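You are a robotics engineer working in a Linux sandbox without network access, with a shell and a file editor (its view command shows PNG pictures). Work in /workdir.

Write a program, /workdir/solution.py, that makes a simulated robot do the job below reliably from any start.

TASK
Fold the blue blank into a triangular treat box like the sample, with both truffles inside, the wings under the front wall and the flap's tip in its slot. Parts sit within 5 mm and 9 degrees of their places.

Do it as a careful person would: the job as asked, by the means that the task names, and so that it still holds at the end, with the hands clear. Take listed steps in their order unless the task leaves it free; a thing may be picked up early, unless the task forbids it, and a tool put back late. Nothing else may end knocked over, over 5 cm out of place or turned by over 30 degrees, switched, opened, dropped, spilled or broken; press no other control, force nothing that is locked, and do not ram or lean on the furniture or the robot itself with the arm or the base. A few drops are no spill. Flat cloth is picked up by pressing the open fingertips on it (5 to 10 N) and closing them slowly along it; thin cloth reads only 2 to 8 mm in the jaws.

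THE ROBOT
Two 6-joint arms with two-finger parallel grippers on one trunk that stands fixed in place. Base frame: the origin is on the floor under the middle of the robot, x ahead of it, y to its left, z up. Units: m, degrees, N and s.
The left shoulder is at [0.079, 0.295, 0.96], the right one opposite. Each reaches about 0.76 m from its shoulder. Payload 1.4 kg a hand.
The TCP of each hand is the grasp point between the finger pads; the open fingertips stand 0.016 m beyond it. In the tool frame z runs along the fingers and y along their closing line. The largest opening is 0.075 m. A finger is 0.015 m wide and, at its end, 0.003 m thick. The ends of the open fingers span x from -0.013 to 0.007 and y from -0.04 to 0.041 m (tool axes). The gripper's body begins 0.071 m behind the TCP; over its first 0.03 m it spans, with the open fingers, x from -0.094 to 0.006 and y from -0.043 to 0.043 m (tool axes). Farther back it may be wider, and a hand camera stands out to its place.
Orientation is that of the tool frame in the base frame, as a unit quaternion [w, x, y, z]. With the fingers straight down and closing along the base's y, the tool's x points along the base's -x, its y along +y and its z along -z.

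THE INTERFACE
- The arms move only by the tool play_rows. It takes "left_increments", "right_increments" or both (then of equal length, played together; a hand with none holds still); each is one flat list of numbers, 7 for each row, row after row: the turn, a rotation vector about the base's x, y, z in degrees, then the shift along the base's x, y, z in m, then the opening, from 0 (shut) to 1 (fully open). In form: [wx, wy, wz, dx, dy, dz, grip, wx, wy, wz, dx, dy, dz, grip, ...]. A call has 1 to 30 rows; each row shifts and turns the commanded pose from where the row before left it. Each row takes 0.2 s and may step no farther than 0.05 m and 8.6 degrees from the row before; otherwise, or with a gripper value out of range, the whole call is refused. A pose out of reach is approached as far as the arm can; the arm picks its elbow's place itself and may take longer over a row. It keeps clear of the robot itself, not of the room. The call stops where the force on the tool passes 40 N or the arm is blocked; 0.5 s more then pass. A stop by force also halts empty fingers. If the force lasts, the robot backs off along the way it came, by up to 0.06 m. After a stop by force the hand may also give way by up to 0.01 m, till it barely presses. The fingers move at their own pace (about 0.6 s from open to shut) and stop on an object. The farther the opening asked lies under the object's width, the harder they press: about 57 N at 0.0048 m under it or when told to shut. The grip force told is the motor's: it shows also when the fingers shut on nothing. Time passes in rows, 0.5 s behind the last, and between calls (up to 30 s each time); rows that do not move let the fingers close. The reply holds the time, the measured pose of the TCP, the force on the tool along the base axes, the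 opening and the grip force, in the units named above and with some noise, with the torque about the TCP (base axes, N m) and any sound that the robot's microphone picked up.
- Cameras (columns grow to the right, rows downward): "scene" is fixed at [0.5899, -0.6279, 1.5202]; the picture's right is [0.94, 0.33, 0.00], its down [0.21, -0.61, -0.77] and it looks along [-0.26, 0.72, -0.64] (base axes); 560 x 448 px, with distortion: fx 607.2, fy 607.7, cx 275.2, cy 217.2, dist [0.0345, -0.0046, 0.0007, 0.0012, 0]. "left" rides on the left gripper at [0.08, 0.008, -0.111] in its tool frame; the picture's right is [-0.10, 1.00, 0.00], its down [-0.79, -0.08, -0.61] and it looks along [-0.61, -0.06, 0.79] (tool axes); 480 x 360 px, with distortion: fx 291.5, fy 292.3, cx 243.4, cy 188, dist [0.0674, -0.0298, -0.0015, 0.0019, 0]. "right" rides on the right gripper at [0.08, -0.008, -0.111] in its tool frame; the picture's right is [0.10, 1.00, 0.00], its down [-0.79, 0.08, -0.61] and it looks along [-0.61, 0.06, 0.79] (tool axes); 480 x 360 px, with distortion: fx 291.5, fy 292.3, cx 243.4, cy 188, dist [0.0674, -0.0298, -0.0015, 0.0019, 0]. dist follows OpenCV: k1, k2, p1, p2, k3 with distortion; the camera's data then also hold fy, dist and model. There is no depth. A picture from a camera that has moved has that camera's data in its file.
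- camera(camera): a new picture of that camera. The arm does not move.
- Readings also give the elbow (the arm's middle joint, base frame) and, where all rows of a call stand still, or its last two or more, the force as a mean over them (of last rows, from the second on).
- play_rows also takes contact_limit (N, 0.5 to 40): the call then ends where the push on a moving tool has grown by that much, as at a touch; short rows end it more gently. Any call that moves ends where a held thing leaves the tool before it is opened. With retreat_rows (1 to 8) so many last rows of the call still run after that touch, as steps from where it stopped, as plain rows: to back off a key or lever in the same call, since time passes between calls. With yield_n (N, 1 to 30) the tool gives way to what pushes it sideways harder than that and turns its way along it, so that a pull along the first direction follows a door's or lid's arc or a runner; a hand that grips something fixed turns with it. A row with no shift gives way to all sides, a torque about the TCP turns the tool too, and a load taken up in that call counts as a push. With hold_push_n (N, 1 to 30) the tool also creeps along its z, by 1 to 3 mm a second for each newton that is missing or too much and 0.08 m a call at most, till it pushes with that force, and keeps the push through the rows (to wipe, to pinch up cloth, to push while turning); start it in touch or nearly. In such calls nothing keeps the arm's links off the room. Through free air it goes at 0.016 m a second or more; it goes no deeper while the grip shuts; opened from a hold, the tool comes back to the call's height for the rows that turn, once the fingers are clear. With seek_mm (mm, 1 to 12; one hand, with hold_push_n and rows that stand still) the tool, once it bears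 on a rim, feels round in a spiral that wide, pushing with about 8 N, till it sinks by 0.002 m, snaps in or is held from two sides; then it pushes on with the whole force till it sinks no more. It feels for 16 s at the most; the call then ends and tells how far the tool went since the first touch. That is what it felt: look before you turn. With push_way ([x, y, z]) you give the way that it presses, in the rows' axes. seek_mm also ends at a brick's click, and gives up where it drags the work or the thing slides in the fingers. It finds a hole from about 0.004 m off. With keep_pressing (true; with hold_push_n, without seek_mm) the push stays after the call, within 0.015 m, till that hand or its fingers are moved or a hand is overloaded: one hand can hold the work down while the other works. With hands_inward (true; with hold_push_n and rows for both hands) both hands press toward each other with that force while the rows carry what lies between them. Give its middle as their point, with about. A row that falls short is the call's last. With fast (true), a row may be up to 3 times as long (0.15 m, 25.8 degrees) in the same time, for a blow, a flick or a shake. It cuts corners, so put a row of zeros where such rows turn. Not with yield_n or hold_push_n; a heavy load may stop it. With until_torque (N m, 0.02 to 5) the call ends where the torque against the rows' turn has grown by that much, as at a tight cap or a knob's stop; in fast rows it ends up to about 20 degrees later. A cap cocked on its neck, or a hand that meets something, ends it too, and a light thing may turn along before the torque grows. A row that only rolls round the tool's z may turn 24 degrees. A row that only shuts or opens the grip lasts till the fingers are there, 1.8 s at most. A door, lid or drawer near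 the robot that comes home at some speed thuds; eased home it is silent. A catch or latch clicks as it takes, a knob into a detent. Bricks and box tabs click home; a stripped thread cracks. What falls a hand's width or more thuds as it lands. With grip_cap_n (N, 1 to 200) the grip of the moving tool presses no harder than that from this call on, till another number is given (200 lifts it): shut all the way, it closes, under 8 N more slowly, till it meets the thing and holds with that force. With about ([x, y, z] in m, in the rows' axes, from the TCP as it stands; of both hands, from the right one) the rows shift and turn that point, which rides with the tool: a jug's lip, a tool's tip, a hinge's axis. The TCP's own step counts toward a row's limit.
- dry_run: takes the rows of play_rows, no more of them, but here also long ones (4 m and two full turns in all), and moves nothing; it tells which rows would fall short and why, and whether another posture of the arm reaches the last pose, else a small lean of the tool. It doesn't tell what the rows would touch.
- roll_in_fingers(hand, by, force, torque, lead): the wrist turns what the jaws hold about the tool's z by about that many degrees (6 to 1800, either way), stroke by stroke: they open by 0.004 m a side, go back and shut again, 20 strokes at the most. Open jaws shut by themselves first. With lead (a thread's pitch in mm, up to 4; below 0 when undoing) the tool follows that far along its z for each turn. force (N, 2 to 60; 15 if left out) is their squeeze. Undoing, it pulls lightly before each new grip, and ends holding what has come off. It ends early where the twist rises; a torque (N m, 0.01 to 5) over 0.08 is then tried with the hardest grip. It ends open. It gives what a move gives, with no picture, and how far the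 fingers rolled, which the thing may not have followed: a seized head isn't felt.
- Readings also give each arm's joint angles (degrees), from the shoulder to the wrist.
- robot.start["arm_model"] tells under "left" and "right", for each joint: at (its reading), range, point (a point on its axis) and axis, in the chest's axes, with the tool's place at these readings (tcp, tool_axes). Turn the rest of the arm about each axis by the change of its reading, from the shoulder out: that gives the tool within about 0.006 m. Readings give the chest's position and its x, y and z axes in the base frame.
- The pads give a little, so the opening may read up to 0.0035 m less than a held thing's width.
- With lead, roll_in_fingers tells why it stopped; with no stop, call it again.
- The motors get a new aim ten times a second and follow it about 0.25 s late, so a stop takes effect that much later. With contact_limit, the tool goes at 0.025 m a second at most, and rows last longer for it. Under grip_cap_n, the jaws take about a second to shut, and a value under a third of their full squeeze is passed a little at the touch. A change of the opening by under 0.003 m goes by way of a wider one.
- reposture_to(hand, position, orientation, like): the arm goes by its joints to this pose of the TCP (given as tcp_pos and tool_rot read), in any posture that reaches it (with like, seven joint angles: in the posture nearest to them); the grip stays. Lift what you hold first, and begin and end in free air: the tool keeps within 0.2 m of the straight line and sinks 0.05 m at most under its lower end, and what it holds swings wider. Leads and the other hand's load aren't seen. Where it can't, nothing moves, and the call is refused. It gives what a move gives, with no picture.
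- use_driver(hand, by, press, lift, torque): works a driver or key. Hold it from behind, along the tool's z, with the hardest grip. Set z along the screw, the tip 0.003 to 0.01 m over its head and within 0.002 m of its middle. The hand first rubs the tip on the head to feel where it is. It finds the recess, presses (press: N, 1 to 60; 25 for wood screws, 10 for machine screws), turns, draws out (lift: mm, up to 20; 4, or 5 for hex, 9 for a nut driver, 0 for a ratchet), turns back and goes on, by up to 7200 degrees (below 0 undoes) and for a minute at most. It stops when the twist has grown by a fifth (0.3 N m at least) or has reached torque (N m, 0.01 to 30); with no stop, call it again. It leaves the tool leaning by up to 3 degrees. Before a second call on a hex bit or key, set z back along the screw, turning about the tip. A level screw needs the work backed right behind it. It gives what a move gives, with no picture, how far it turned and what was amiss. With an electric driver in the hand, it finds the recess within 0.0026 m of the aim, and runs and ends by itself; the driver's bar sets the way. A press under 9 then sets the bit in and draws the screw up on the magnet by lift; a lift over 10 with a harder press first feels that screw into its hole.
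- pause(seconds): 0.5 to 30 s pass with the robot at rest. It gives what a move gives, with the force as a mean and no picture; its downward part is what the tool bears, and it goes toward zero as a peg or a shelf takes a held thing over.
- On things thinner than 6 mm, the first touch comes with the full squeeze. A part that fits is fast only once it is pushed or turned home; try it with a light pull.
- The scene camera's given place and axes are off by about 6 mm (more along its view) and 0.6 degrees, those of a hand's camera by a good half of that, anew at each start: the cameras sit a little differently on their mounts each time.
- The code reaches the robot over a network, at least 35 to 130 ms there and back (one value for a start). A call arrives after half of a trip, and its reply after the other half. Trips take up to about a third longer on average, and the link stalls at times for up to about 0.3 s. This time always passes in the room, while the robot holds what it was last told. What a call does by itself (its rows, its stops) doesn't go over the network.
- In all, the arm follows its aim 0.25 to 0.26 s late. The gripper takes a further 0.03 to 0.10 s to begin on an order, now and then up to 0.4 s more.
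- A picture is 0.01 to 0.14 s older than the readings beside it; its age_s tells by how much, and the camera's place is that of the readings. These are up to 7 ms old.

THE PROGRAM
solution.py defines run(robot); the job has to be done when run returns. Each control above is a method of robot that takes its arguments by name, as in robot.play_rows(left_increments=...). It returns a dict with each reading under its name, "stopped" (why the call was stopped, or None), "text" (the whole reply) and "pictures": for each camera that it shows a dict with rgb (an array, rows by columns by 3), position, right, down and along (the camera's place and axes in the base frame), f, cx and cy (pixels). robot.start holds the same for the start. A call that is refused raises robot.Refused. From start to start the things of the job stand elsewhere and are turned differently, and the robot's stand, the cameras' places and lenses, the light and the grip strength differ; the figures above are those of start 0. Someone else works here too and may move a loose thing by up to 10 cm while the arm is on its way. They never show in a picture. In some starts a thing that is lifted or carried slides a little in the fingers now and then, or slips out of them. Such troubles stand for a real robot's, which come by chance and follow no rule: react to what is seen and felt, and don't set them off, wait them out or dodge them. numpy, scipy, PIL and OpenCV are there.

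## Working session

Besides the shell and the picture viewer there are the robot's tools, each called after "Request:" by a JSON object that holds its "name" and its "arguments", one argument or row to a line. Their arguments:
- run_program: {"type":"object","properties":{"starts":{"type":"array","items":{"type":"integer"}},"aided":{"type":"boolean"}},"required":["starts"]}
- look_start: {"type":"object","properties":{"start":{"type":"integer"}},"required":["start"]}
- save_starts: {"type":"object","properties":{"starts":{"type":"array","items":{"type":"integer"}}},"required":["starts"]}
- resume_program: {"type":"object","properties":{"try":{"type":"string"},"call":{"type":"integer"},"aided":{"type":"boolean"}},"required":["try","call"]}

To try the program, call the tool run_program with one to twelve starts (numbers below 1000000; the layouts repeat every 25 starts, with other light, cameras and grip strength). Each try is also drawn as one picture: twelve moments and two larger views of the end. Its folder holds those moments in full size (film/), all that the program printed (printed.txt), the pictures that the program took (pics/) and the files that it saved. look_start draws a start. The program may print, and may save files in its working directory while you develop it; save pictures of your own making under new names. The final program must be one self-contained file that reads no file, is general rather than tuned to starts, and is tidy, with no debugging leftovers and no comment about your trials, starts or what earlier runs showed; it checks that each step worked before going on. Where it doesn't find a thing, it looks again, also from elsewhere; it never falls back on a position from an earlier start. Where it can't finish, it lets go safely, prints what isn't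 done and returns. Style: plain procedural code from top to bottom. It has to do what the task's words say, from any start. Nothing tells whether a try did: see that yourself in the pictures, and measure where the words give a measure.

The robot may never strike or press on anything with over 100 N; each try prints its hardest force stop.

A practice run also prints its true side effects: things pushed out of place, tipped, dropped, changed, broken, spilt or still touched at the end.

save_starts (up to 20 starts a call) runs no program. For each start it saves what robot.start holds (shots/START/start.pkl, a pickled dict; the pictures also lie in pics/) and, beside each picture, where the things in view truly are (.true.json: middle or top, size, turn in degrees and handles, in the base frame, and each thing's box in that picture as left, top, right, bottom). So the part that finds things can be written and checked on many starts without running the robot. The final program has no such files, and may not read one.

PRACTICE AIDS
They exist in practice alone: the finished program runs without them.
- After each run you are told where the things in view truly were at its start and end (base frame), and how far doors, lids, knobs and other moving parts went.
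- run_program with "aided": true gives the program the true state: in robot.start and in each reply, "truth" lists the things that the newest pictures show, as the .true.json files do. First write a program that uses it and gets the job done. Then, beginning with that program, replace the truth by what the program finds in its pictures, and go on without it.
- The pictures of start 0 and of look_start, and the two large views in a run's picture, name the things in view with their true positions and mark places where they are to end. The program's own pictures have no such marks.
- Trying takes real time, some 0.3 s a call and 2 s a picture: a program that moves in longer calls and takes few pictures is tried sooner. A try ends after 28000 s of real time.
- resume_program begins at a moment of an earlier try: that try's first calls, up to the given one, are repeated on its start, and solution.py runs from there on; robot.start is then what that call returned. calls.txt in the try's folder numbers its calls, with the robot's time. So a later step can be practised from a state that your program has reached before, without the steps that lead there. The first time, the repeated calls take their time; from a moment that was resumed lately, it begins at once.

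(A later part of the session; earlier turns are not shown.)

```bash
cd /workdir && cat p2/a_geom.py p2/b_vis.py
```

```text
import cv2
import numpy as np
from scipy.spatial.transform import Rotation

# ---------------------------------------------------------------- geometry
# Lengths are in mm and angles in degrees, except joint angles (radians).


def rot(vector):
    return cv2.Rodrigues(np.asarray(vector, float))[0]


def rotvec(R):
    return Rotation.from_matrix(R).as_rotvec()


def frame(R=np.eye(3), p=(0, 0, 0)):
    T = np.eye(4)
    T[:3, :3], T[:3, 3] = R, p
    return T


def shift(x=0, y=0, z=0):
    return frame(p=(x, y, z))


def turn_x(angle):
    return frame(rot([np.radians(angle), 0, 0]))


def turn_y(angle):
    return frame(rot([0, np.radians(angle), 0]))


def turn_z(angle):
    return frame(rot([0, 0, np.radians(angle)]))


def inv(T):
    return frame(T[:3, :3].T, -T[:3, :3].T @ T[:3, 3])


def apply(T, points):
    return np.asarray(points, float) @ T[:3, :3].T + T[:3, 3]


def nearest_rotation(M):
    U, _, V = np.linalg.svd(M)
    return U @ V


def gap(A, B):
    """Shift and rotation vector that lead from pose A to pose B."""
    return np.r_[B[:3, 3] - A[:3, 3], rotvec(B[:3, :3] @ A[:3, :3].T)]


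def between(A, B, step, turn):
    """Poses from A (left out) to B, at most step and turn apart."""
    d = gap(A, B)
    n = int(np.ceil(max(1, np.linalg.norm(d[:3]) / step, np.degrees(np.linalg.norm(d[3:])) / turn)))
    return [frame(rot(d[3:] * t) @ A[:3, :3], A[:3, 3] + d[:3] * t) for t in np.arange(1, n + 1) / n]


def sin(angle):
    return np.sin(np.radians(angle))


def cos(angle):
    return np.cos(np.radians(angle))


def wrap(angle):
    return (angle + 180) % 360 - 180


# ---------------------------------------------------------------- the blank
# Its frame: origin in the middle of the base, x along the ridge, y toward the back wall.

TABLE = 750.0
CARD = 1.5
# name: parent, a point on the crease, the way the flat panel points from it, flat outline
PANELS = {
    'base': (None, (0, 0), 0, [(-50, -35), (50, -35), (50, 35), (-50, 35)]),
    'front': ('base', (0, -35), -90, [(-50, -35), (-50, -103), (50, -103), (50, -35)]),
    'back': ('base', (0, 35), 90, [(50, 35), (50, 107.2), (-50, 107.2), (-50, 35)]),
    'flap': ('back', (0, 107.2), 90, [(50, 107.2), (9.05, 151.35), (-9.05, 151.35), (-50, 107.2)]),
    'tip': ('flap', (0, 151.35), 90, [(9.05, 151.35), (5.9, 160.5), (-5.9, 160.5), (-9.05, 151.35)]),
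    'right end': ('base', (50, 0), 0, [(50, -33.4), (108.4, 0), (50, 33.4)]),
    'left end': ('base', (-50, 0), 180, [(-50, 33.4), (-108.4, 0), (-50, -33.4)]),
    'right wing': ('right end', (79.3, -16.65), -60, [(55.5, -30.4), (68.8, -47.6), (103, -27.9), (103.15, -2.9)]),
    'left wing': ('left end', (-79.3, -16.65), -120, [(-103.15, -2.9), (-103, -27.9), (-68.8, -47.6), (-55.5, -30.4)]),
}
NAMES = list(PANELS)
FOLDS = NAMES[1:]
ENDS = ('left end', 'right end')
PATTERNED = ('front', 'flap')
CREASE = {n: shift(*point, CARD / 2) @ turn_z(way) for n, (_, point, way, _) in PANELS.items()}
OUTLINE = {n: np.c_[v[3], np.full(len(v[3]), CARD / 2)] for n, v in PANELS.items()}


def panel_frames(place, angles):
    """For each panel the transform from the flat blank to the room."""
    frames = {'base': shift(place[0], place[1], TABLE) @ turn_z(place[2])}
    for n, angle in zip(FOLDS, angles):
        frames[n] = frames[PANELS[n][0]] @ CREASE[n] @ turn_y(-angle) @ inv(CREASE[n])
    return frames


def rest_angle(deepest):
    """Where a crease springs back to from its deepest fold."""
    return max(0.0, 0.61 * (deepest - 18))


def rim_samples():
    """Points along the panels' edges, with each one's panel and its edge's direction."""
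    owner, points, along = [], [], []
    for k, n in enumerate(NAMES):
        for a, b in zip(OUTLINE[n], np.roll(OUTLINE[n], -1, 0)):
            length = np.linalg.norm(b - a)
            for s in np.linspace(2.5, length - 2.5, int(length / (1.5 if n == 'tip' else 3.5))):
                owner.append(k)
                along.append((b - a) / length)
                points.append(a + s * along[-1])
    return np.array(owner), np.array(points), np.array(along)


RIM_OWNER, RIM, RIM_ALONG = rim_samples()


# ---------------------------------------------------------------- arm model

JOINTS = [0, 1, 3, 4, 5, 6]
TIP = shift(4, 0, 15)
DOWN = frame(np.diag([-1.0, 1, -1]))


def make_arm(start, hand):
    model, chest = start['arm_model'][hand], np.array(start['chest position'])
    axes = np.array(model['axis'])[JOINTS]
    side = 1 if hand == 'left' else -1
    camera_axes = [[-0.0975 * side, -0.7871, -0.609], [0.9952, -0.077 * side, -0.0597 * side], [0, -0.612, 0.7908]]
    arm = dict(zero=np.radians(model['at'])[JOINTS], range=np.radians(model['range'])[JOINTS],
               axis=axes / np.linalg.norm(axes, axis=1)[:, None], point=(np.array(model['point'])[JOINTS] + chest) * 1000,
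               tool=frame(nearest_rotation(np.array(model['tool_axes']).T), (np.array(model['tcp']) + chest) * 1000) @ TIP,
               mount_read=inv(TIP) @ frame(nearest_rotation(camera_axes), (80, 8 * side, -111)))
    arm['mount'] = arm['mount_read']
    return arm


def forward(arm, q, jacobian=False):
    """Pose of the point between the fingertips."""
    T, axes, points = np.eye(4), [], []
    for axis, point, angle in zip(arm['axis'], arm['point'], q - arm['zero']):
        axes.append(T[:3, :3] @ axis)
        points.append(apply(T, point))
        R = rot(axis * angle)
        T = T @ frame(R, point - R @ point)
    T = T @ arm['tool']
    if jacobian:
        return T, np.vstack([np.cross(axes, T[:3, 3] - points).T, np.transpose(axes)])
    return T


def inverse(arm, pose, q):
    weight = np.array([1e-3] * 3 + [1] * 3)
    for _ in range(30):
        T, J = forward(arm, q, True)
        error, J = gap(T, pose) * weight, J * weight[:, None]
        if np.abs(error).max() < 1e-6:
            break
        step = np.linalg.solve(J.T @ J + 1e-6 * np.eye(6), J.T @ error)
        q = q + step * min(1, 0.4 / np.abs(step).max())
    return q


# ---------------------------------------------------------------- pictures


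def camera_pose(picture):
    axes = np.c_[picture['right'], picture['down'], picture['along']]
    return frame(nearest_rotation(axes), np.array(picture['position']) * 1000)


def project(picture, camera, points):
    local = apply(inv(camera), points)
    x, y = np.moveaxis(local[..., :2] / np.maximum(local[..., 2:], 1), -1, 0)
    k1, k2, p1, p2, _ = picture['dist']
    r2 = np.minimum(x * x + y * y, 2.0)
    radial = 1 + k1 * r2 + k2 * r2 * r2
    return np.stack([picture['f'] * (x * radial + 2 * p1 * x * y + p2 * (r2 + 2 * x * x)) + picture['cx'],
                     picture['fy'] * (y * radial + p1 * (r2 + 2 * y * y) + 2 * p2 * x * y) + picture['cy']], -1)


def rays(picture, camera, pixels):
    K = np.array([[picture['f'], 0, picture['cx']], [0, picture['fy'], picture['cy']], [0, 0, 1]])
    flat = cv2.undistortPoints(np.asarray(pixels, float).reshape(-1, 1, 2), K, np.array(picture['dist']))[:, 0]
    return np.c_[flat, np.ones(len(flat))] @ camera[:3, :3].T


def sample(image, pixels):
    """Image values at the pixels; NaN outside."""
    if not pixels.size:
        return np.zeros(pixels.shape[:-1])
    grid = pixels.astype(np.float32).reshape(len(pixels), -1, 2)
    values = cv2.remap(image, grid[..., 0], grid[..., 1], cv2.INTER_LINEAR,
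                       borderMode=cv2.BORDER_CONSTANT, borderValue=np.nan)
    return values.reshape(pixels.shape[:-1])


def blueness(picture):
    """How much bluer than red each pixel is; NaN on the dark robot."""
    rgb = picture['rgb'].astype(np.float32)
    blue = (rgb[..., 2] - rgb[..., 0]) / (rgb.sum(2) + 30)
    smooth = cv2.GaussianBlur(rgb, (0, 0), 0.8)
    dark = ((smooth.max(2) < 95) & (np.ptp(smooth, axis=2) < 22)).astype(np.uint8)
    dark = cv2.dilate(cv2.morphologyEx(dark, cv2.MORPH_OPEN, np.ones((3, 3), np.uint8)), np.ones((5, 5), np.uint8))
    blue[dark > 0] = np.nan
    return blue


def sharpness(picture):
    """How much faster the colour changes at each pixel than in its surroundings, as a share of itself."""
    light = np.log(cv2.GaussianBlur(picture['rgb'].astype(np.float32), (0, 0), 1) + 20)
    slope = np.sqrt(np.square(np.gradient(light, axis=(0, 1))).sum(0).mean(2))
    return slope - cv2.blur(cv2.erode(slope, np.ones((9, 9), np.uint8)), (9, 9))


def first_hit(frames, origin, directions):
    """For each ray the first panel it meets (-1: none) and how blue that face is."""
    depth, panel, level = np.full(len(directions), np.inf), np.full(len(directions), -1), np.zeros(len(directions))
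    for k, n in enumerate(NAMES):
        o, d = apply(inv(frames[n]), origin), directions @ frames[n][:3, :3]
        t = (CARD / 2 - o[2]) / (d[:, 2] + 1e-12)
        corner = OUTLINE[n][:, :2]
        side = np.roll(corner, -1, 0) - corner
        offset = (o[:2] + t[:, None] * d[:, :2])[:, None] - corner
        hit = (side[:, 0] * offset[..., 1] >= side[:, 1] * offset[..., 0]).all(1) & (t > 0) & (t < depth)
        depth[hit], panel[hit], level[hit] = t[hit], k, 0.5 if o[2] < 0 and n in PATTERNED else 1
    return panel, level


def rim_points(frames, chosen=slice(None), ahead=0):
    T = np.array([frames[n] for n in NAMES])[RIM_OWNER[chosen]]
    return np.einsum('nij,nj->ni', T[:, :3, :3], RIM[chosen] + ahead * RIM_ALONG[chosen]) + T[:, :3, 3]


def expected_edges(picture, camera, frames):
    """Rim points that should show: index, pixel, normal toward the less blue side, step in blueness (0: blue on blue)."""
    points = rim_points(frames)
    pixels = project(picture, camera, points)
    along = project(picture, camera, rim_points(frames, ahead=0.5)) - pixels
    normal = np.c_[along[:, 1], -along[:, 0]] / (np.linalg.norm(along, axis=1)[:, None] + 1e-9)
    probes = np.concatenate([pixels + k * normal for k in (-3.5, -1, 1, 3.5)])
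    panel, level = (v.reshape(4, -1) for v in first_hit(frames, camera[:3, 3], rays(picture, camera, probes)))
    step = level[1] - level[2]
    good = ((panel[1] == RIM_OWNER) | (panel[2] == RIM_OWNER)) & (level[0] == level[1]) & (level[2] == level[3])
    faces = np.array([frames[n][:3, 2] for n in NAMES])
    shaded = (level.min(0) == 1) & (panel[0] == panel[1]) & (panel[2] == panel[3]) & (np.abs((faces[panel[1]] * faces[panel[2]]).sum(1)) < 0.8)
    good &= ((step != 0) | shaded & (points[:, 2] > TABLE + 4)) & (apply(inv(camera), points)[:, 2] > 30)
    good &= ((pixels > 4) & (pixels < np.array(picture['rgb'].shape[1::-1]) - 5)).all(1)
    index = np.nonzero(good)[0]
    return index, pixels[index], normal[index] * np.where(step[index, None] < 0, -1, 1), np.abs(step[index])


def find_steps(blue, pixels, normal, step, reach):
    """How far along its normal each expected step lies; NaN where there is none."""
    offsets = np.arange(-reach - 3, reach + 3.01, 0.5)
    line = pixels[:, None] + offsets[:, None] * normal[:, None]
    profile = sum(sample(blue, line + k * normal[:, None, ::-1] * [-1, 1]) for k in (-1, 0, 1)) / 3
    windows = np.lib.stride_tricks.sliding_window_view(profile, 13, axis=1)
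    drop = np.nan_to_num(windows[..., :6].mean(2) - windows[..., 7:].mean(2), nan=-1)
    best = (drop * (1 - 0.3 * (offsets[6:-6] / reach) ** 2)).argmax(1)
    window, drop = windows[np.arange(len(best)), best], drop[np.arange(len(best)), best]
    high, low = window[:, :2].mean(1), window[:, -2:].mean(1)
    fine = (((window - low[:, None]) / (high - low + 1e-9)[:, None]).sum(1) - 6.5) / 2
    found = (drop > 0.06 * step) & (best > 0) & (best < len(offsets) - 13) & (np.abs(fine) < 2)
    return np.where(found, offsets[best + 6] + fine, np.nan)


def find_lines(sharp, pixels, normal, reach):
    """How far along its normal each expected change of shade lies; NaN where there is none."""
    offsets = np.arange(-reach - 2.5, reach + 2.51, 0.5)
    profile = np.nan_to_num(sample(sharp, pixels[:, None] + offsets[:, None] * normal[:, None]))
    windows = np.lib.stride_tricks.sliding_window_view(profile, 11, axis=1)
    best = (windows.mean(2) * (1 - 0.3 * (offsets[5:-5] / reach) ** 2)).argmax(1)
    window = windows[np.arange(len(best)), best]
    fine = window ** 2 @ np.linspace(-2.5, 2.5, 11) / ((window ** 2).sum(1) + 1e-9)
    return np.where((window.max(1) > 0.016) & (np.abs(fine) < 1), offsets[best + 5] + fine, np.nan)


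def step_support(blurred, pixels, normal, reach):
    """How well a blurred picture supports each expected step, from -1 to 1."""
    drop = sample(blurred, pixels - reach * normal) - sample(blurred, pixels + reach * normal)
    return np.clip(drop / 0.12, -1, 1)


def fingertip_pixel(picture, guess):
    """The end of the dark finger that points up the picture near guess, or None."""
    zoom, left, top = 6, int(guess[0]) - 32, int(guess[1]) - 28
    grey = picture['rgb'][top:top + 64, left:left + 64].astype(np.float32).mean(2)
    dark, bright = np.percentile(grey[-10:], 8), np.median(grey[:30])
    if bright - dark < 50:
        return None
    mask = cv2.resize(grey, None, fx=zoom, fy=zoom, interpolation=cv2.INTER_CUBIC) < (dark + bright) / 2
    labels = cv2.connectedComponents(cv2.morphologyEx(mask.astype(np.uint8), cv2.MORPH_OPEN, np.ones((11, 11), np.uint8)))[1]
    mask = labels == np.bincount(labels[-1], minlength=2)[1:].argmax() + 1
    width = mask.sum(1)
    end = np.argmax(width >= 3 * zoom)
    if not (zoom <= end <= 54 * zoom and 4 * zoom < width[end + 2 * zoom] < 10 * zoom):
        return None
    column = np.nonzero(mask[end + zoom:end + 2 * zoom])[1].mean()
    return np.array([left + (column + 0.5) / zoom - 0.5, top + end / zoom - 0.5])


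def flat_candidates(picture, camera):
    """Places (x, y, yaw) where a flat blank fits the picture, the best first, each with its score."""
    cell, corner, half = 3, np.array([130, -330]), 60
    x, y = np.meshgrid(corner[0] + cell * np.arange(250), corner[1] + cell * np.arange(290))
    plan = sample(blueness(picture), project(picture, camera, np.stack([x, y, np.full(x.shape, TABLE)], -1)))
    plan = np.nan_to_num(np.clip((plan - 0.015) * 30, -1, 1))
    found = []
    for yaw in range(-180, 180, 4):
        shape = np.zeros((2 * half + 1, 2 * half + 1), np.uint8)
        for outline in OUTLINE.values():
            cv2.fillPoly(shape, [np.round(apply(turn_z(yaw), outline)[:, :2] / cell + half).astype(np.int32)], 1)
        border = cv2.dilate(shape, np.ones((9, 9), np.uint8)) - shape
        scores = cv2.matchTemplate(plan, (shape / shape.sum() - border / border.sum()).astype(np.float32) / 2, cv2.TM_CCORR)
        row, column = np.unravel_index(scores.argmax(), scores.shape)
        found.append((float(scores.max()), (*(corner + cell * (np.array([column, row]) + half)), yaw)))
    return sorted(found, reverse=True)




def gold_balls(picture, camera, height):
    """Middles of the gold things that would be as big as a truffle at this height over the table."""
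    rgb = cv2.GaussianBlur(picture['rgb'].astype(np.float32), (0, 0), 0.7)
    gold = (rgb[..., 1] - rgb[..., 2]) / (rgb.sum(2) + 30)
    mask = cv2.morphologyEx((gold > 0.11).astype(np.uint8), cv2.MORPH_CLOSE, np.ones((3, 3), np.uint8))
    cv2.drawContours(mask, cv2.findContours(mask, cv2.RETR_EXTERNAL, cv2.CHAIN_APPROX_NONE)[0], -1, 1, cv2.FILLED)
    if not len(rows):
        return []
    depth, gold = cv2.distanceTransform(mask, cv2.DIST_L2, 5)[rows, columns], gold[rows, columns]
    directions = rays(picture, camera, np.c_[columns, rows])
    lengths = np.linalg.norm(directions, axis=1)
    directions, solid_angles = directions / lengths[:, None], 1 / (lengths ** 3 * picture['f'] ** 2)
    depth[(directions[:, 2] > -0.4) | (gold < 0.11)] = 0
    balls = []
    while depth.max() > 3:
        seed = near = depth.argmax(keepdims=True)
        for _ in range(6):
            axis = solid_angles[near] @ directions[near]
            middle = camera[:3, 3] + axis * (TABLE + height - camera[2, 3]) / axis[2]
            off = np.linalg.norm(np.cross(directions, middle - camera[:3, 3]), axis=1)
            near = off < 13
        depth[seed] = depth[off < 20] = 0
        areas = solid_angles * np.sum((middle - camera[:3, 3]) ** 2)
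        if areas[near].sum() > 260 and areas[~near & (off < 21)].sum() < 190 and np.percentile(gold[near], 75) > 0.16:
            balls += [middle] if all(np.linalg.norm(middle - ball) > 17 for ball in balls) else []
    return balls
```

```bash
cd /workdir && cat p2/c_ctl.py
```

```text
# ---------------------------------------------------------------- moving the arms

HANDS = ('left', 'right')
FULL_OPENING = 75.0
SQUEEZE = {'left': 200, 'right': 1.5}  # N; the right hand handles the soft truffles
FRICTION = np.radians([0.38, 1.3, 0.68, 0.95, 0.8, 0.72])  # how far a moving joint trails its command
FREE_AIR = 20  # N; the joints' friction alone reads less
STIFFNESS = np.array([80, 80, 80, 10, 10, 10]) * 1000.0  # N mm per radian
# corners of the gripper's body and camera, from the fingertips
BULK = [(x, y, z) for y in (-43, 43) for x, z in ((-98, -86), (2, -86), (-98, -130))] + [(96, -30, -120), (96, 30, -120)]

# The estimate: both arms' joint errors, the blank's place and its crease angles.
ERRORS = {'left': slice(0, 6), 'right': slice(6, 12)}
PLACE = slice(12, 15)
ANGLES = slice(15, 23)
SLOT_OF = {n: 15 + k for k, n in enumerate(FOLDS)}

state = {}


class Trouble(Exception):
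    """A step did not work."""


class Slipped(Trouble):
    """The jaws lost their hold."""


def read_arm(reply, hand):
    arm = state[hand]
    w, x, y, z = reply[hand + '_tool_rot']
    pose = frame(Rotation.from_quat([x, y, z, w]).as_matrix(), np.array(reply[hand + '_tcp_pos']) * 1000) @ TIP
    arm['q'] = inverse(arm, pose, np.radians(reply[hand + '_joint angles'])[JOINTS])
    arm['width'], arm['squeeze'] = reply[hand + '_width'] * 1000, reply[hand + '_gripper_force']
    arm['force'], arm['torque'] = np.linalg.norm(reply[hand + '_ft_force']), np.array(reply[hand + '_torque'])


def set_up(robot):
    state.update(robot=robot, estimate=np.zeros(23), sounds='', doubt={}, slack=1, inside=[],
                 covariance=np.diag(np.array([1, 1.5, 1.5, 3, 3, 3] * 2 + [15, 15, 3] + [0.3] * 8) ** 2))
    for hand in HANDS:
        arm = state[hand] = make_arm(robot.start, hand)
        read_arm(robot.start, hand)
        arm.update(command=arm['q'], aim=arm['q'], way=np.zeros(6), sag=np.zeros(6), press=0, opening=FULL_OPENING, seen=False)


def errors(hand):
    return np.radians(state['estimate'][ERRORS[hand]])


def tip_pose(hand, key='q'):
    return forward(state[hand], state[hand][key] + errors(hand))


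def joints_for(hand, pose, near):
    return inverse(state[hand], pose, near + errors(hand)) - errors(hand)


def heading(hand, point):
    """Direction and distance from the arm's shoulder to a point."""
    x, y = (point[:2] - state[hand]['point'][0][:2])
    return np.degrees(np.arctan2(y, x)), np.hypot(x, y)


def joint_room(arm, q):
    """Degrees to spare to the nearest joint limit; twice as many are wanted to a stretched elbow."""
    return min(np.degrees(np.r_[q - arm['range'][:, 0], arm['range'][:, 1] - q]).min(), np.degrees(q[2]) / 2 - 11)


def reaches(hand, q, pose):
    return np.abs(gap(forward(state[hand], q + errors(hand)), pose)).max() < 0.05


def leeway(hand, poses):
    """The least room, in degrees to a joint limit or mm of the gripper's body to the table, along the poses."""
    arm, room = state[hand], np.inf
    way, _ = heading(hand, poses[0][:3, 3])
    q = np.radians([way, 40, 70, 70, 90, 0])
    for pose in between(forward(arm, q), poses[0], 200, 30)[:-1]:
        q = joints_for(hand, pose, q)
    for pose in poses:
        q = joints_for(hand, pose, q)
        if not reaches(hand, q, pose):
            return -90
        room = min(room, joint_room(arm, q), apply(pose, BULK)[:, 2].min() - TABLE - 5)
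    return room


def choose(hand, poses_for, options, what):
    """The first option whose poses leave the arm good room, else the roomiest."""
    best, most = None, 4
    for option in options:
        room = leeway(hand, poses_for(option))
        if room >= 10:
            return option
        if room > most:
            best, most = option, room
    if best is None:
        raise Trouble('%s is out of reach' % what)
    return best


def play(rows_of, still=2, cap=None):
    """Send each hand its rows (joint command, opening), then some rows that stand still."""
    numbers = {hand: [] for hand in rows_of}
    for k in range(max(map(len, rows_of.values())) + still):
        steps = {}
        for hand, rows in rows_of.items():
            arm = state[hand]
            before = forward(arm, arm['command']) @ inv(TIP)
            arm['command'], arm['opening'] = rows[min(k, len(rows) - 1)]
            d = gap(before, forward(arm, arm['command']) @ inv(TIP))
            steps[hand] = np.r_[np.degrees(d[3:]), d[:3] / 1000]
        parts = 1 + int(max(max(np.linalg.norm(s[:3]) / 8.4, np.linalg.norm(s[3:]) / 0.048) for s in steps.values()))
        for hand, s in steps.items():
            numbers[hand] += [[*(s / parts), np.clip(state[hand]['opening'] / FULL_OPENING, 0, 1)]] * parts
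    count = len(numbers[hand])
    for chunk in np.array_split(np.arange(count), -(-count // 30)):
        reply = state['robot'].play_rows(**{hand + '_increments': np.array(rows)[chunk].ravel().tolist()
                                            for hand, rows in numbers.items()}, grip_cap_n=cap or max(SQUEEZE[hand] for hand in rows_of))
        for hand in HANDS:
            read_arm(reply, hand)
        state['sounds'] += reply['text'] if 'click' in reply['text'] else ''
        stop = reply['stopped'] or 'out of reach' in reply['text'] and max(map(off_aim, rows_of)) > 12 and 'short of its aim'
        if stop:
            for hand in rows_of:
                state[hand].update(command=state[hand]['q'], aim=state[hand]['q'], press=0)
            raise (Slipped if 'held thing' in stop else Trouble)('the arm was ' + stop)


def plan(hand, poses, opening=None, press=0, push=(0, 0, 0), step=20, turn=5):
    """Rows through the poses, leading the joints by their friction, a downward press and any other push (N).

    A press is taken off before the hand moves, and put on gently at the first pose."""
    arm, rows = state[hand], []

    def add(width):
        force = np.add(push, (0, 0, -arm['press']))
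        lead = arm['sag'] + FRICTION * arm['way'] + force @ forward(arm, arm['aim'], True)[1][:3] / STIFFNESS
        rows.append((arm['aim'] + lead, width))

    openings = np.broadcast_to(arm['opening'] if opening is None else opening, len(poses))
    previous = arm['q']
    if press < arm['press']:
        arm['press'] = press
        add(arm['opening'])
    for pose, width in zip(poses, openings):
        for point in between(tip_pose(hand, 'aim'), pose, step, turn):
            q = joints_for(hand, point, arm['aim'])
            if not reaches(hand, q, point) or joint_room(arm, q) < min(1, joint_room(arm, arm['q']) - 1):
                arm['aim'] = arm['q']
                raise Trouble('a pose is out of the %s arm\'s reach' % hand)
            arm['way'] = np.clip(arm['way'] + (q - previous) / np.radians(0.12), -1, 1)
            arm['aim'] = previous = q
            add(width)
        while arm['press'] < press:
            arm['press'] = min(press, arm['press'] + np.clip(arm['press'], 2, 6))
            add(width)
    return rows


def move(hand, *poses, still=2, cap=None, **how):
    play({hand: plan(hand, list(poses), **how)}, still, cap)


def note_sag(hand):
    """At rest in free air: what the joints trail their command by, beyond their friction."""
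    arm = state[hand]
    lag = arm['command'] - arm['q']
    if arm['force'] < FREE_AIR:
        arm['sag'] = np.where(np.abs(arm['way']) == 1, lag - arm['way'] * FRICTION, np.clip(arm['sag'], lag - FRICTION, lag + FRICTION))


def off_aim(hand):
    return np.linalg.norm(gap(tip_pose(hand), tip_pose(hand, 'aim'))[:3])


def settle(hand, tolerance=0.8):
    """Work the joints up to their aim, in free air."""
    arm = state[hand]
    for _ in range(4):
        note_sag(hand)
        if off_aim(hand) < tolerance or arm['force'] > FREE_AIR:
            return
        missing, levers = arm['aim'] - arm['q'], np.linalg.norm(forward(arm, arm['q'], True)[1][:3], axis=0)
        way = np.sign(missing) * (np.abs(missing) * levers > tolerance / 3)
        lead = arm['sag'] + FRICTION * way * np.where(way == arm['way'], 1, 0.8)
        arm['way'] = way
        play({hand: [(np.where(way, arm['aim'], arm['q']) + lead, arm['opening'])]})


def regardless(action):
    """Do something in which the jaws may well lose their hold, which stops the robot."""
    for _ in range(3):
        try:
            return action()
        except Slipped:
            continue


def grip(hand, opening, still=3, cap=None):
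    play({hand: [(state[hand]['command'], opening)]}, still, cap)


def eased(hand, pose):
    """The pose, its fingers tilted away from the shoulder as far as the arm's reach needs."""
    spot = shift(*pose[:3, 3]) @ turn_z(heading(hand, pose[:3, 3])[0])
    tilts = [spot @ turn_y(-tilt) @ inv(spot) @ pose for tilt in range(0, 61, 4)]
    return choose(hand, lambda tilted: [tilted], tilts, 'a pose')


def travel(hand, pose, opening=None, height=None):
    """Go to a pose by way of the free air over the blank."""
    arm, rows, height = state[hand], [], height or free_height()
    for k, stop in enumerate((tip_pose(hand, 'aim'), pose)):
        above = eased(hand, shift(z=max(0, TABLE + height - stop[2, 3])) @ stop)
        q = arm['aim']
        for point in between(tip_pose(hand, 'aim'), above, 100, 20):
            q = joints_for(hand, eased(hand, point) if k else point, q)
        stops = np.linspace(arm['aim'], q, 2 + int(np.degrees(np.abs(q - arm['aim']).max()) / 7))[1:]
        poses = [forward(arm, joints + errors(hand)) for joints in stops]
        dips = [k * (TABLE + height - point[2, 3]) for point in poses]
        poses = [eased(hand, shift(z=dip) @ point) if dip > 3 else point for point, dip in zip(poses, dips)]
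        rows += plan(hand, poses, opening if k else None, step=45, turn=8)
    play({hand: rows + plan(hand, [pose], opening, step=25, turn=7)})


def upright(hand, point, tilt):
    """A pose at the point, the fingers tilted away from the shoulder."""
    return shift(*point) @ turn_z(heading(hand, np.array(point))[0]) @ turn_y(-tilt) @ DOWN


def park(hand):
    travel(hand, upright(hand, (340, 400 if hand == 'left' else -400, TABLE + 190), 0))


# ---------------------------------------------------------------- keeping track of the blank


def blank():
    return panel_frames(state['estimate'][PLACE], state['estimate'][ANGLES])


def angle_of(name):
    return state['estimate'][SLOT_OF[name]]


def height_of(name):
    """How high a panel reaches over the table."""
    return apply(blank()[name], OUTLINE[name])[:, 2].max() - TABLE


def free_height():
    return max(90, max(map(height_of, NAMES)) + 30)


def crease(name):
    """Frame on a crease: x along the parent's plane toward the panel, y along the crease, z off the inner face."""
    return blank()[PANELS[name][0]] @ CREASE[name]


def expect(name, angle, spread):
    """Note the angle that a crease should have now, and how unsure that is."""
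    k = SLOT_OF[name]
    state['estimate'][k] = angle
    state['covariance'][k, :] = state['covariance'][:, k] = 0
    state['covariance'][k, k] = 0.3 ** 2
    state['doubt'][name] = spread


def may_have_moved(distance, turn):
    state['doubt']['place'] = np.maximum(state['doubt'].get('place', 0), (distance, turn))


def calibrate_camera(hand, picture):
    """Find the camera's place on the hand from the fully open fingertips."""
    arm = state[hand]
    ends = np.array([[2, -39.3, 0], [2, 39.3, 0]])
    pixels = [fingertip_pixel(picture, guess) for guess in project(picture, arm['mount_read'], ends)]
    if pixels[0] is None or pixels[1] is None:
        return False
    d = rays(picture, arm['mount_read'], pixels)
    depth = np.linalg.lstsq(np.c_[-d[0], d[1]], ends[1] - ends[0], rcond=None)[0]
    arm['mount'] = frame(arm['mount_read'][:3, :3], ends.mean(0) - depth @ d / 2)
    return True


def search(picture, blue, sharp, view, estimate, doubt):
    """Scan the doubtful place and angles for the best match with the picture."""
    known = np.isfinite(blue).astype(np.float32)
    blurred = cv2.GaussianBlur(np.nan_to_num(blue), (0, 0), 2) / (cv2.GaussianBlur(known, (0, 0), 2) + 1e-6)
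    blurred[known == 0] = np.nan
    lines = np.clip((cv2.dilate(sharp, np.ones((5, 5), np.uint8)) - 0.01) * 60, 0, 1) + 0 * blue
    estimate = estimate.copy()
    distance, turn = doubt['place']
    cell = max(2.5, distance / 12)
    grid = np.stack(np.meshgrid(*[np.arange(-distance, distance + 0.1, cell)] * 2), -1).reshape(-1, 2)
    trials = []
    for yaw in np.linspace(-turn, turn, 1 + 2 * int(np.ceil(turn / 2.5))):
        camera, frames = view(estimate + np.eye(23)[14] * yaw)
        index, _, normal, step = expected_edges(picture, camera, frames)
        if step.any():
            pixels = project(picture, camera, rim_points(frames, index[step > 0]) + np.c_[grid, np.zeros(len(grid))][:, None])
            scores = np.nansum(step_support(blurred, pixels, normal[step > 0], 2 + cell), -1)
            trials.append((scores.max(), *grid[scores.argmax()], yaw))
    if trials:
        estimate[PLACE] += max(trials)[1:]
    for name in FOLDS:
        if doubt[name] > 4:
            trials, now = [], estimate[SLOT_OF[name]]
            for change in np.arange(-3, max(110, now + 20), 6 if name == 'tip' else 3) - now:
                _, pixels, normal, step = expected_edges(picture, *view(estimate + np.eye(23)[SLOT_OF[name]] * change))
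                support = np.where(step == 1, step_support(blurred, pixels, normal, 3), sample(lines, pixels))
                crowd = np.maximum(0, 1 - np.linalg.norm(pixels - pixels[:, None], axis=2) / 7).sum(1)
                score = np.nansum((support - 0.35) / crowd * np.where(step == 0.5, 0.4, 1))
                trials.append((score - 2.5 * np.log1p((change / doubt[name]) ** 2), change))
            estimate[SLOT_OF[name]] += max(trials)[1]
    return estimate


def fit_picture(hand, picture, doubt):
    """The estimate and covariance that fit the picture, and per panel how many plain edge points match and show."""
    arm, blue, sharp, prior = state[hand], blueness(picture), sharpness(picture), state['estimate']
    q = inverse(arm, camera_pose(picture) @ inv(arm['mount_read']), arm['q'])
    drift = np.zeros(23)
    drift[ERRORS[hand]] = np.array([0.15, 0.15, 0.15, 0.6, 0.4, 0.3]) * doubt.get('arm', 1)
    drift[PLACE] = np.array(doubt['place'])[[0, 0, 1]] / 2 if 'place' in doubt else 0.2
    drift[ANGLES] = [doubt.get(n, 0.5) for n in FOLDS]
    information = np.linalg.inv(state['covariance'] + np.diag(drift ** 2))

    def view(x):
        return forward(arm, q + np.radians(x[ERRORS[hand]])) @ arm['mount'], panel_frames(x[PLACE], x[ANGLES])

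    def across(x):
        camera, frames = view(x)
        return (project(picture, camera, rim_points(frames, index[found])) * normal[found]).sum(1)

    def seen_from_camera(x):
        camera, frames = view(x)
        return (inv(camera) @ frames['base'])[:3, 3]

    J = np.stack([seen_from_camera(prior + d) - seen_from_camera(prior) for d in np.eye(23) * 0.01], 1) / 0.01
    blur = np.sqrt(np.trace(J @ state['covariance'] @ J.T)) + 2 * (doubt.get('arm', 1) - 1)
    scan = np.maximum(doubt.get('place', 0), np.clip((2 * blur, blur / 2), (2.5, 1), (45, 10)))
    unsure = np.hypot(np.sqrt(np.diag(state['covariance'])), drift)[ANGLES]
    x = search(picture, blue, sharp, view, prior, dict(zip(FOLDS, unsure), place=scan))
    prior = np.r_[prior[:ANGLES.start], x[ANGLES]]
    for reach in (20, 14, 9, 6, 4, 3, 3)[2 if blur < 4 and scan[0] < 40 else 0:]:
        index, pixels, normal, step = expected_edges(picture, *view(x))
        if len(index) < 20:
            return None
        offset = np.where(step > 0, find_steps(blue, pixels, normal, step, reach), find_lines(sharp, pixels, normal, min(reach, 6)))
        offset[np.isnan(sample(blue, pixels))] = np.nan
        found = np.isfinite(offset)
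        if found.sum() < 20:
            return None
        here = across(x)
        J = np.stack([across(x + d) - here for d in np.eye(23) * 0.01], 1) / 0.01
        change = np.zeros(23)
        for _ in range(5):
            miss = offset[found] - J @ change
            weight = np.maximum(step[found], 0.5) ** 2 / (1 + (miss * 4 / reach) ** 2) / (reach / 1.5) ** 2
            change = np.linalg.solve(information + (J.T * weight) @ J, (J.T * weight) @ offset[found] + information @ (prior - x))
        x = x + change
    plain = (step == 1) & np.isfinite(sample(blue, pixels + 4 * normal) + sample(blue, pixels - 4 * normal))
    matched = np.bincount(RIM_OWNER[index[found][plain[found] & (np.abs(miss) < 1.5)]], minlength=len(NAMES))
    shown = np.bincount(RIM_OWNER[index[plain]], minlength=len(NAMES))
    state['fits'] = state.get('fits', []) + [dict(x=x, view=view(x), picture=picture, blur=blur, pixels=pixels, found=found, miss=miss, matched=matched, shown=shown)]
    return dict(estimate=x, covariance=np.linalg.inv(information + (J.T * weight) @ J), matched=matched, shown=shown)


def look(hand):
    """Fit the blank to a new picture of the hand's camera and update the estimate; False if it does not fit."""
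    arm = state[hand]
    note_sag(hand)
    picture = arm['picture'] = state['robot'].camera(camera=hand)['pictures'][hand]
    if not arm['seen'] and arm['width'] > FULL_OPENING - 2 and not calibrate_camera(hand, picture):
        return False
    for doubt in (state['doubt'], {**state['doubt'], 'arm': 4, 'place': np.maximum(state['doubt'].get('place', 0), (45, 12))}):
        fit = fit_picture(hand, picture, doubt)
        if fit is None:
            continue
        astray = [n for n, matched, shown in zip(NAMES, fit['matched'], fit['shown']) if shown > 2 * matched + 3 and n in FOLDS]
        again = astray and fit_picture(hand, picture, {**doubt, **dict.fromkeys(astray, 25)})
        if again and (2 * again['matched'] - again['shown']).sum() > (2 * fit['matched'] - fit['shown']).sum() + 6:
            fit = again
        if fit['matched'].sum() >= max(25 if np.max(doubt.get('place', 0)) < 50 else 70, 0.75 * fit['shown'].sum()):
            break
    else:
        return False
    state.update(estimate=fit['estimate'], covariance=fit['covariance'], doubt={})
    arm['seen'] = True
    return True
```

```bash
cd /workdir && cat p2/d_fold.py
```

```text
# ---------------------------------------------------------------- creasing, with the left hand
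# The fingers close across the crease: the inner one is on the parent's side, the outer one
# beyond the panel. Lean is their turn about the crease, tilt their slant along it.

TILTS = (8, 12, 16, 20, 25, 30, 35, 40)
JAW_STEP = 3.5  # smaller changes of the opening go by way of a wider one
LENGTH = {'front': 68, 'back': 73, 'flap': 44.5, 'tip': 9.1, 'left end': 58.4, 'right end': 58.4}


def outward(H):
    """+1 if the frame's y points away from the left shoulder, else -1."""
    return 1 if H[:2, 1] @ (H[:2, 3] - state['left']['point'][0][:2]) > 0 else -1


def fingers(H, x, y, z, lean, tilt, side):
    return H @ shift(x, y, z) @ turn_y(-lean) @ turn_z(90 * side) @ turn_y(-tilt) @ DOWN


def astride(name, inner, y, lean, opening, tilt, lift=0):
    """The pose with the inner fingertip at x = inner on the parent, pressed flat on the table."""
    H = blank()['base'] @ CREASE[name]
    return fingers(H, inner + opening / 2 * cos(lean), y, lift + 0.04 * tilt + opening / 2 * sin(lean), lean, tilt, outward(H))


def view_of(hand, point, height, lean=0):
    """A pose at that height which has the point in the free part of the hand camera's picture."""
    def pose(tilt):
        far = (height / cos(lean) - 32 * sin(tilt)) / (cos(tilt) - 0.35 * sin(tilt))
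        return (shift(*point) @ turn_z(heading(hand, point)[0] + lean) @ turn_x(lean) @ turn_y(-tilt) @ DOWN
                @ shift(0.35 * far - 32, 0, -far))
    return pose(choose(hand, lambda tilt: [pose(tilt)], range(8, 50, 4), 'a view'))


def survey(hand='left', opening=FULL_OPENING):
    """Look at the whole blank from above; if need be from other sides too, searching ever wider."""
    for higher, lean, *wider in ((0, 0, 60, 25), (25, 20, 130, 50), (90, 0, 130, 180), (90, -20, 200, 180), (150, 0, 0, 0)):
        travel(hand, view_of(hand, blank()['base'][:3, 3], free_height() + higher, lean), opening)
        if look(hand):
            return
        may_have_moved(*wider)
    raise Trouble('the blank is not to be seen')


def back_off(hand, distance=30):
    pose = tip_pose(hand, 'aim')
    move(hand, *[eased(hand, pose @ shift(z=-d)) for d in (distance / 2, distance)], still=1)


def aim(hand, pose, opening, height=None):
    """Go to a pose near the blank and look from there; pose() follows the estimate."""
    for _ in range(3):
        travel(hand, eased(hand, pose()), opening, height)
        if not look(hand):
            break
        if np.linalg.norm(gap(tip_pose(hand), pose())[:3]) < 20:
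            return
    raise Trouble('the blank is not where it was')


def pushed(spot, way, angle):
    """How the flat blank moves in its own frame when its edge is pushed at spot until it has turned by angle."""
    middle, gyration = np.array([0, 11]), 75
    lever = (spot[0] - middle[0]) * sin(way) - (spot[1] - middle[1]) * cos(way)
    pivot = shift(*(middle + gyration ** 2 / lever * np.array([-sin(way), cos(way)])))
    return pivot @ turn_z(np.sign(lever) * angle) @ inv(pivot)


def place_of(T):
    return np.array([*T[:2, 3], np.degrees(np.arctan2(T[1, 0], T[0, 0]))])


def push_flat(cost):
    """Push an edge of the flat blank along the table with a finger's inner face, to the place of least cost."""
    edges = [((50, -90), 180), ((38, -103), 90), ((50, 95), 180), ((25, 134.2), -137)]
    edges += [((86, -37.8), 120), ((84, 14), -120)] if max(map(angle_of, ENDS)) < 4 else []
    edges += [((-x, y), 180 - way) for (x, y), way in edges]
    pushes = sorted(((spot, way, angle) for spot, way in edges for angle in (10, 20, 32)
                     if apply(blank()['base'], (spot[0] - 10 * cos(way), spot[1] - 10 * sin(way), 0))[0] > state['home'][0] - 85),
                    key=lambda push: cost(place_of(blank()['base'] @ pushed(*push))))

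    def poses(option):
        (spot, way, angle), lean, tilt = option
        edge = shift(*spot) @ turn_z(way + 180)
        side = outward(blank()['base'] @ pushed(spot, way, angle / 2) @ edge)
        stops = [(0, 10, 35), (0, 10, 0)] + [(a, -12 * (a > 0), 0) for a in np.linspace(0, angle, 5)]
        return [fingers(blank()['base'] @ pushed(spot, way, a) @ edge, x - 20 * cos(lean), 0, z + 20 * sin(lean), -lean, tilt, side)
                for a, x, z in stops]
    options = [(push, lean, tilt) for push in pushes[:12] for lean, tilt in ((10, 10), (10, 25), (28, 10), (28, 25), (10, 40))]
    option = choose('left', poses, options, 'the blank')
    aim('left', lambda: poses(option)[0], 40)
    move('left', *poses(option)[1:], press=5, step=8)
    state['estimate'][PLACE] = way_to(place_of(blank()['base'] @ pushed(*option[0])))[-1]
    may_have_moved(20 + option[0][2] / 2, 8 + option[0][2] / 2)
    survey()


def lift(name):
    """First fold of a flat end: catch its point against the pinned crease and lean the hand over."""
    length, y = LENGTH[name], 5 * outward(crease(name))
    tilt = choose('left', lambda t: [astride(name, 0, y, lean, length, t) for lean in (0, 28, 56)], TILTS, 'the ' + name)
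    opening = min(FULL_OPENING, length + 6)
    inner, lean = length + 2.5 - opening, -0.5
    aim('left', lambda: astride(name, inner, y, 0, opening, tilt, 35 + height_of(name)), opening)
    move('left', astride(name, inner, y, lean, opening, tilt, 6))
    settle('left')
    for _ in range(7):
        pressed = astride(name, inner, y, lean, opening, tilt)
        move('left', pressed, press=20, still=3)
        uneven = state['left']['torque'] @ crease(name)[:3, 1] / (0.01 * opening) - 0.1
        st('down %.1f %.2f' % (lean, uneven), name=name)
        if abs(uneven) < 0.3:
            break
        lean -= np.clip(uneven * 0.75, -0.8, 0.8)
    for cap, still in ((5, 6), (9, 2)):
        try:
            grip('left', opening - 15, still, cap)
        except Slipped:
            move('left', pressed, press=20, cap=5)
        st('caught', name=name)
        if state['left']['width'] < opening - 2.5:
            break
    inner, poses = length - 0.5 - state['left']['width'], []
    for angle in np.arange(8, 57, 8):
        x, z = length * cos(angle) - min(inner, 0), length * sin(angle)
        poses.append(astride(name, inner, y, lean + np.degrees(np.arctan2(z, x)), np.hypot(x, z) - max(inner, 0), tilt))
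    move('left', *poses, press=20, turn=8.4, still=0, cap=10)
    st('leaned', cam='left', name=name)
    regardless(lambda: move('left', poses[-1], opening=min(FULL_OPENING, state['left']['width'] + 10), still=1))
    back_off('left')
    expect(name, rest_angle(angle), 10)
    may_have_moved(8, 4)


def check_pinch(name):
    arm = state['left']
    if arm['width'] > 3 or arm['width'] < 0.1 and arm['squeeze'] < 1.12 * arm['empty squeeze']:
        state['doubt'][name] = 20
        raise Trouble('the fingers missed the ' + name)


def slope_of(*names):
    return sum(angle_of(n) for n in names)


def at_tip(way, tilt, drop=0, spot=None):
    """The pose that pinches the tip near its crease, the fingers at this angle to the table."""
    H = crease('tip') @ turn_y(slope_of('back', 'flap')) @ shift(z=-drop)
    spot = way if spot is None else spot
    return fingers(H, 3.5 * cos(spot), 0, 3.5 * sin(spot), way - 90, tilt, outward(H))


def inspect_tip(expected):
    """Look at the tip nearly edge-on, where its angle shows best."""
    def pose(tilt):
        return at_tip(min(130, slope_of('back', 'flap') + expected + 22), tilt) @ shift(z=-35)
    tilt = choose('left', lambda t: [pose(t)], TILTS, 'the tip')
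    state['doubt'].update(flap=8, back=6)
    expect('tip', expected, 20)
    aim('left', lambda: pose(tilt), 30)
    expect('tip', expected, 25)
    if not look('left'):
        raise Trouble('the tip is not to be seen')
    expect('tip', angle_of('tip'), 0.5)


def turn_tip(deepest, last, height):
    """Pinch the tip, which stands off the table, turn it to the deepest slope at that height, and back to the last."""
    def around(tilt):
        return at_tip(first, tilt, spot=slope_of('back', 'flap', 'tip'))
    first, drop = max(42, slope_of('back', 'flap', 'tip')), crease('tip')[2, 3] - TABLE - height
    tilt = choose('left', lambda t: [around(t) @ shift(z=-20), around(t), at_tip(deepest, t, drop)], TILTS, 'the tip')
    aim('left', lambda: around(tilt) @ shift(z=-35), 30)
    move('left', around(tilt) @ shift(z=-12), opening=16, step=10)
    settle('left')
    look('left')
    move('left', around(tilt), step=5)
    settle('left')
    st('around', cam='left', name='tip')
    grip('left', 0)
    st('pinched', cam='left', name='tip')
    check_pinch('tip')
    move('left', *[at_tip(first + (deepest - first) * t, tilt, drop * min(1, 1.5 * t)) for t in np.linspace(0.1, 1, 12)], turn=8)
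    st('rolled', cam='left', name='tip')
    move('left', *[at_tip(deepest + (last - deepest) * t, tilt, drop * (1 - t)) for t in np.linspace(0.2, 1, 5)], turn=8, still=1)
    grip('left', 10, still=2)
    back_off('left')
    may_have_moved(10, 5)


def held(name, depth, y, angle, tilt, side, place=None, lag=0):
    """The pose that pinches a panel at this angle, depth from its crease; lag turns the hand on about the pinch."""
    moved = np.eye(4) if place is None else shift(place[0], place[1], TABLE) @ turn_z(place[2]) @ inv(blank()['base'])
    return fingers(moved @ crease(name), depth * cos(angle), y, depth * sin(angle), angle - 90 + lag, tilt, side)


def reach_for(name, length, y, angle, tilt, side):
    """The pose from which the fingers slide over a raised panel's edge."""
    return held(name, length, y, angle_of(name), tilt, side, lag=angle - angle_of(name)) @ shift(z=-8)


def pinch(name, length, y, tilt, side, angle, opening=24):
    """Take a raised panel by its edge, bringing it to the given angle; gives the depth of the pinch from the crease."""
    def approach():
        now = angle_of(name)
        slant, inset = angle - now, min(14, (length * sin(now) - 6) / sin(angle))
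        return held(name, length - inset / cos(slant), y, now, tilt, side, lag=slant), inset * np.tan(np.radians(abs(slant))), inset / cos(slant)
    aim('left', lambda: approach()[0] @ shift(z=-45), 30)
    pose, spread, inset = approach()
    across = np.sign(angle - angle_of(name)) * np.sign(pose[:3, 1] @ crease(name)[:3, 0])
    pose = pose @ shift(y=across * spread / 2)
    move('left', pose @ shift(z=-15), pose, opening=spread + opening, step=10)
    settle('left', 1.5)
    st('around', cam='left', name=name)
    if off_aim('left') > 6:
        raise Trouble('the fingers did not get around the ' + name)
    depth = length - inset
    steps = [held(name, depth, y, a, tilt, side, lag=angle - a) for a in np.linspace(angle_of(name), angle, 4)]
    move('left', *steps, opening=[spread + 3, max(spread / 2, 0), 0, 0], step=30, still=3)
    st('pinched', cam='left', name=name)
    check_pinch(name)
    return depth


def let_go(name, expected, spread):
    """Release a pinched panel, and see from straight behind its edge where it has sprung to."""
    grip('left', 14, still=2)
    back_off('left', 40)
    expect(name, expected, spread)
    may_have_moved(15, 8)
    look('left')


def fold(name, depths):
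    """Pinch a lifted panel and bend it over; the table holds the base."""
    side, length, start = outward(crease(name)), LENGTH[name], max(52, angle_of(name))
    deepest, tilt = choose('left', lambda option: [reach_for(name, length, 0, start, option[1], side)] + [
        held(name, length - 14, 0, a, option[1], side) for a in (start, 90, option[0])],
        [(deepest, tilt) for deepest in depths for tilt in TILTS], 'the ' + name)
    depth = pinch(name, length, 0, tilt, side, start, 14)
    move('left', *[held(name, depth, 0, a, tilt, side) for a in np.linspace(start, deepest, 14)], press=1, turn=8, still=3)
    st('folded', cam='left', name=name)
    move('left', *[held(name, depth, 0, a, tilt, side) for a in np.linspace(deepest, rest_angle(deepest), 10)], turn=8)
    let_go(name, rest_angle(deepest), 6)


def way_to(place, count=8):
    now = state['estimate'][PLACE]
    return np.linspace(now, (*place[:2], now[2] + wrap(place[2] - now[2])), count)


def carry(place, ends=ENDS):
    """Pinch a standing end behind its wing and slide the blank toward a place, as far as the arm can in one grip."""
    def poses(option):
        share, angle, tilt, name, y, side = option
        return [reach_for(name, 46, y, angle_of(name), tilt, side)] + [
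            held(name, 32, y, a, tilt, side, stop) for a, stop in zip([angle_of(name)] + [angle] * share, way_to(place, 7))]
    options = [(share, angle, tilt, name, 11 * back, side * back) for share in (6, 5, 4, 3) for angle in (100, 90, 110)
               for tilt, side in ((0, 1), (12, 1), (25, -1), (35, -1)) for name, back in zip(ENDS, (-1, 1))
               if name in ends and angle_of(name) > 60]
    share, angle, tilt, name, y, side = choose('left', poses, options, 'the blank\'s next place')
    depth = pinch(name, 46, y, tilt, side, angle_of(name))
    stops = way_to(place, 13)[:2 * share + 1]
    move('left', *[held(name, depth, y, angle, tilt, side, stop) for stop in stops], turn=6, step=10)
    state['estimate'][PLACE] = stops[-1]
    let_go(name, min(angle, max(angle_of(name), 90)), 8)


def raise_wall(name):
    """Pinch the near end and tip the base over a long wall's crease; the table holds that wall."""
    def poses(option):
        deepest, turn, tilt, side = option
        place = state['estimate'][PLACE] + (0, 0, turn)
        H = panel_frames(place, np.zeros(len(FOLDS)))['base'] @ CREASE[name]
        return [reach_for('left end', 46, -11, angle_of('left end'), tilt, side), held('left end', 32, -11, 97, tilt, side)] + [
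            H @ turn_y(a) @ inv(H) @ held('left end', 32, -11, 97, tilt, side, place) for a in np.linspace(0, deepest, 8)]
    depths, grips = ((54,), ((12, -1), (17, -1))) if name == 'back' else ((66, 58), ((35, 1), (45, 1), (0, -1), (-10, -1)))
    options = [(deepest, turn, *hold) for deepest in depths for hold in grips for turn in (0, 8, -8, 16, -16)]
    deepest, turn, tilt, side = option = choose('left', poses, options, 'the ' + name)
    pinch('left end', 46, -11, tilt, side, angle_of('left end'))
    path = poses(option)[1:]
    move('left', *path, turn=8)
    st('tipped %s' % (option,), cam='left')
    move('left', *path[:0:-1], turn=8)
    state['estimate'][PLACE] += (0, 0, turn)
    expect(name, rest_angle(deepest), 8)
    let_go('left end', 92, 8)
    state['doubt'][name] = 6


def on_wing(name, angle, end_angle):
    """The pose that pinches a wing, the fingers pointing down its crease, with the wing and its end at these angles."""
    end = PANELS[name][0]
    H = crease(end) @ turn_y(-end_angle) @ inv(CREASE[end]) @ CREASE[name]
    up = np.sign(H[2, 1])
    return H @ turn_y(-angle) @ shift(16, up * 9) @ turn_x(-90 * up) @ DOWN @ turn_y(6)


def fold_wing(name):
    """Pinch the wing of a standing end and roll it inward, pressing the blank on the table so that it stays.

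    The end leans outward meanwhile, or the wing's corner would meet the base."""
    end = PANELS[name][0]

    def through(*keys):
        return [on_wing(name, *key) for a, b in zip(keys, keys[1:]) for key in np.linspace(a, b, 2 + int(np.hypot(*np.subtract(b, a)) / 8))[1:]]

    def there(deepest):
        now = angle_of(name), angle_of(end)
        return [on_wing(name, *now) @ shift(z=-22), on_wing(name, *now)] + through(now, (max(now[0], 50), now[1]), (125, 73), (deepest, 73))

    def back(deepest):
        return through((deepest, 73), (125, 75), (rest_angle(deepest) + 4, 100))
    deepest = choose('left', lambda d: there(d) + back(d), (158, 152, 146, 140), 'the ' + name)
    aim('left', lambda: there(deepest)[0] @ shift(z=-23), 24)
    path, way_back = there(deepest), back(deepest)
    move('left', *path[:2], opening=16, step=10)
    settle('left', 1.5)
    st('around %s' % (deepest,), cam='left', name=name)
    grip('left', 0)
    st('pinched', name=name)
    check_pinch(name)
    state['doubt'][name] = 40
    move('left', *path[1:], press=8, turn=8.4)
    st('rolled %d' % deepest, cam='left', name=name)
    expect(name, rest_angle(deepest), 20)
    move('left', *way_back, press=8, turn=8.4, still=0)
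    move('left', way_back[-1], still=1)
    st('back', cam='left', name=name)
    state['doubt'][end] = 3
    let_go(name, rest_angle(deepest) - 4, 12)


def scoop_path(name, deepest):
    """Where the inner finger pins the parent, the (lean, opening) of each row, and the angle reached."""
    length, first = LENGTH[name], angle_of(name)
    pinned = min(FULL_OPENING - 4 - length * cos(first), max(length + 3, 28))
    deepest = min(deepest, np.degrees(np.arccos(max(-1, (1 - pinned) / length))))
    keys = [(2, pinned + max(0, length * cos(first)) + 4)]
    for angle in np.arange(first + 10, 100, 10):
        x, z = pinned + length * cos(angle), length * sin(angle)
        lean = np.degrees(np.arctan2(z, x) - np.arcsin(length * sin(first) / np.hypot(x, z)))
        if first < 55 and angle - lean < 62:
            keys.append((lean, x * cos(lean) + z * sin(lean) - 2))
    touch = max(6, min(pinned, length) / 2)
    for x, z in ((0, min(12, length / 2)), (touch * cos(deepest), touch * sin(deepest) + (CARD / 2 if name != 'tip' else -1))):
        keys.append((np.degrees(np.arctan2(z, pinned + x)), np.hypot(z, pinned + x)))
    leans, openings = np.array(keys[::-1]).T
    steps = np.linspace(openings[-1], openings[0], 1 + max(2, int((openings[-1] - openings[0]) / JAW_STEP)))
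    return pinned, list(zip(np.interp(steps, np.maximum.accumulate(openings), leans), steps)), deepest


def scoop(name, y, deepest):
    """Pin the parent with one finger and sweep a raised panel over with the other."""
    def poses(tilt):
        pinned, rows, _ = scoop_path(name, deepest)
        return [astride(name, -pinned, y, *row, tilt) for row in (rows[0], max(rows))]
    tilt = choose('left', poses, TILTS, 'the ' + name)
    aim('left', lambda: shift(z=height_of(name) + 25) @ poses(tilt)[0], FULL_OPENING)
    pinned, rows, reached = scoop_path(name, deepest)
    path, openings = [astride(name, -pinned, y, *row, tilt) for row in rows], [row[1] for row in rows]
    move('left', shift(z=6) @ path[0], opening=openings[0], step=12)
    settle('left')
    move('left', path[0], press=10, still=1)
    st('pinned %.0f reach %.0f' % (pinned, reached), name=name)
    move('left', *path[1:], opening=openings[1:], press=10, turn=4, still=4, cap=6)
    st('scooped', cam='left', name=name)
    move('left', *path[-3::-2], path[0], opening=openings[-3::-2] + openings[:1], press=10, turn=8, still=1)
    move('left', eased('left', shift(z=max(height_of(name), LENGTH[name]) + 15) @ path[0]), still=0)
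    expect(name, max(angle_of(name), rest_angle(reached)), 6)
    may_have_moved(6, 3)
```

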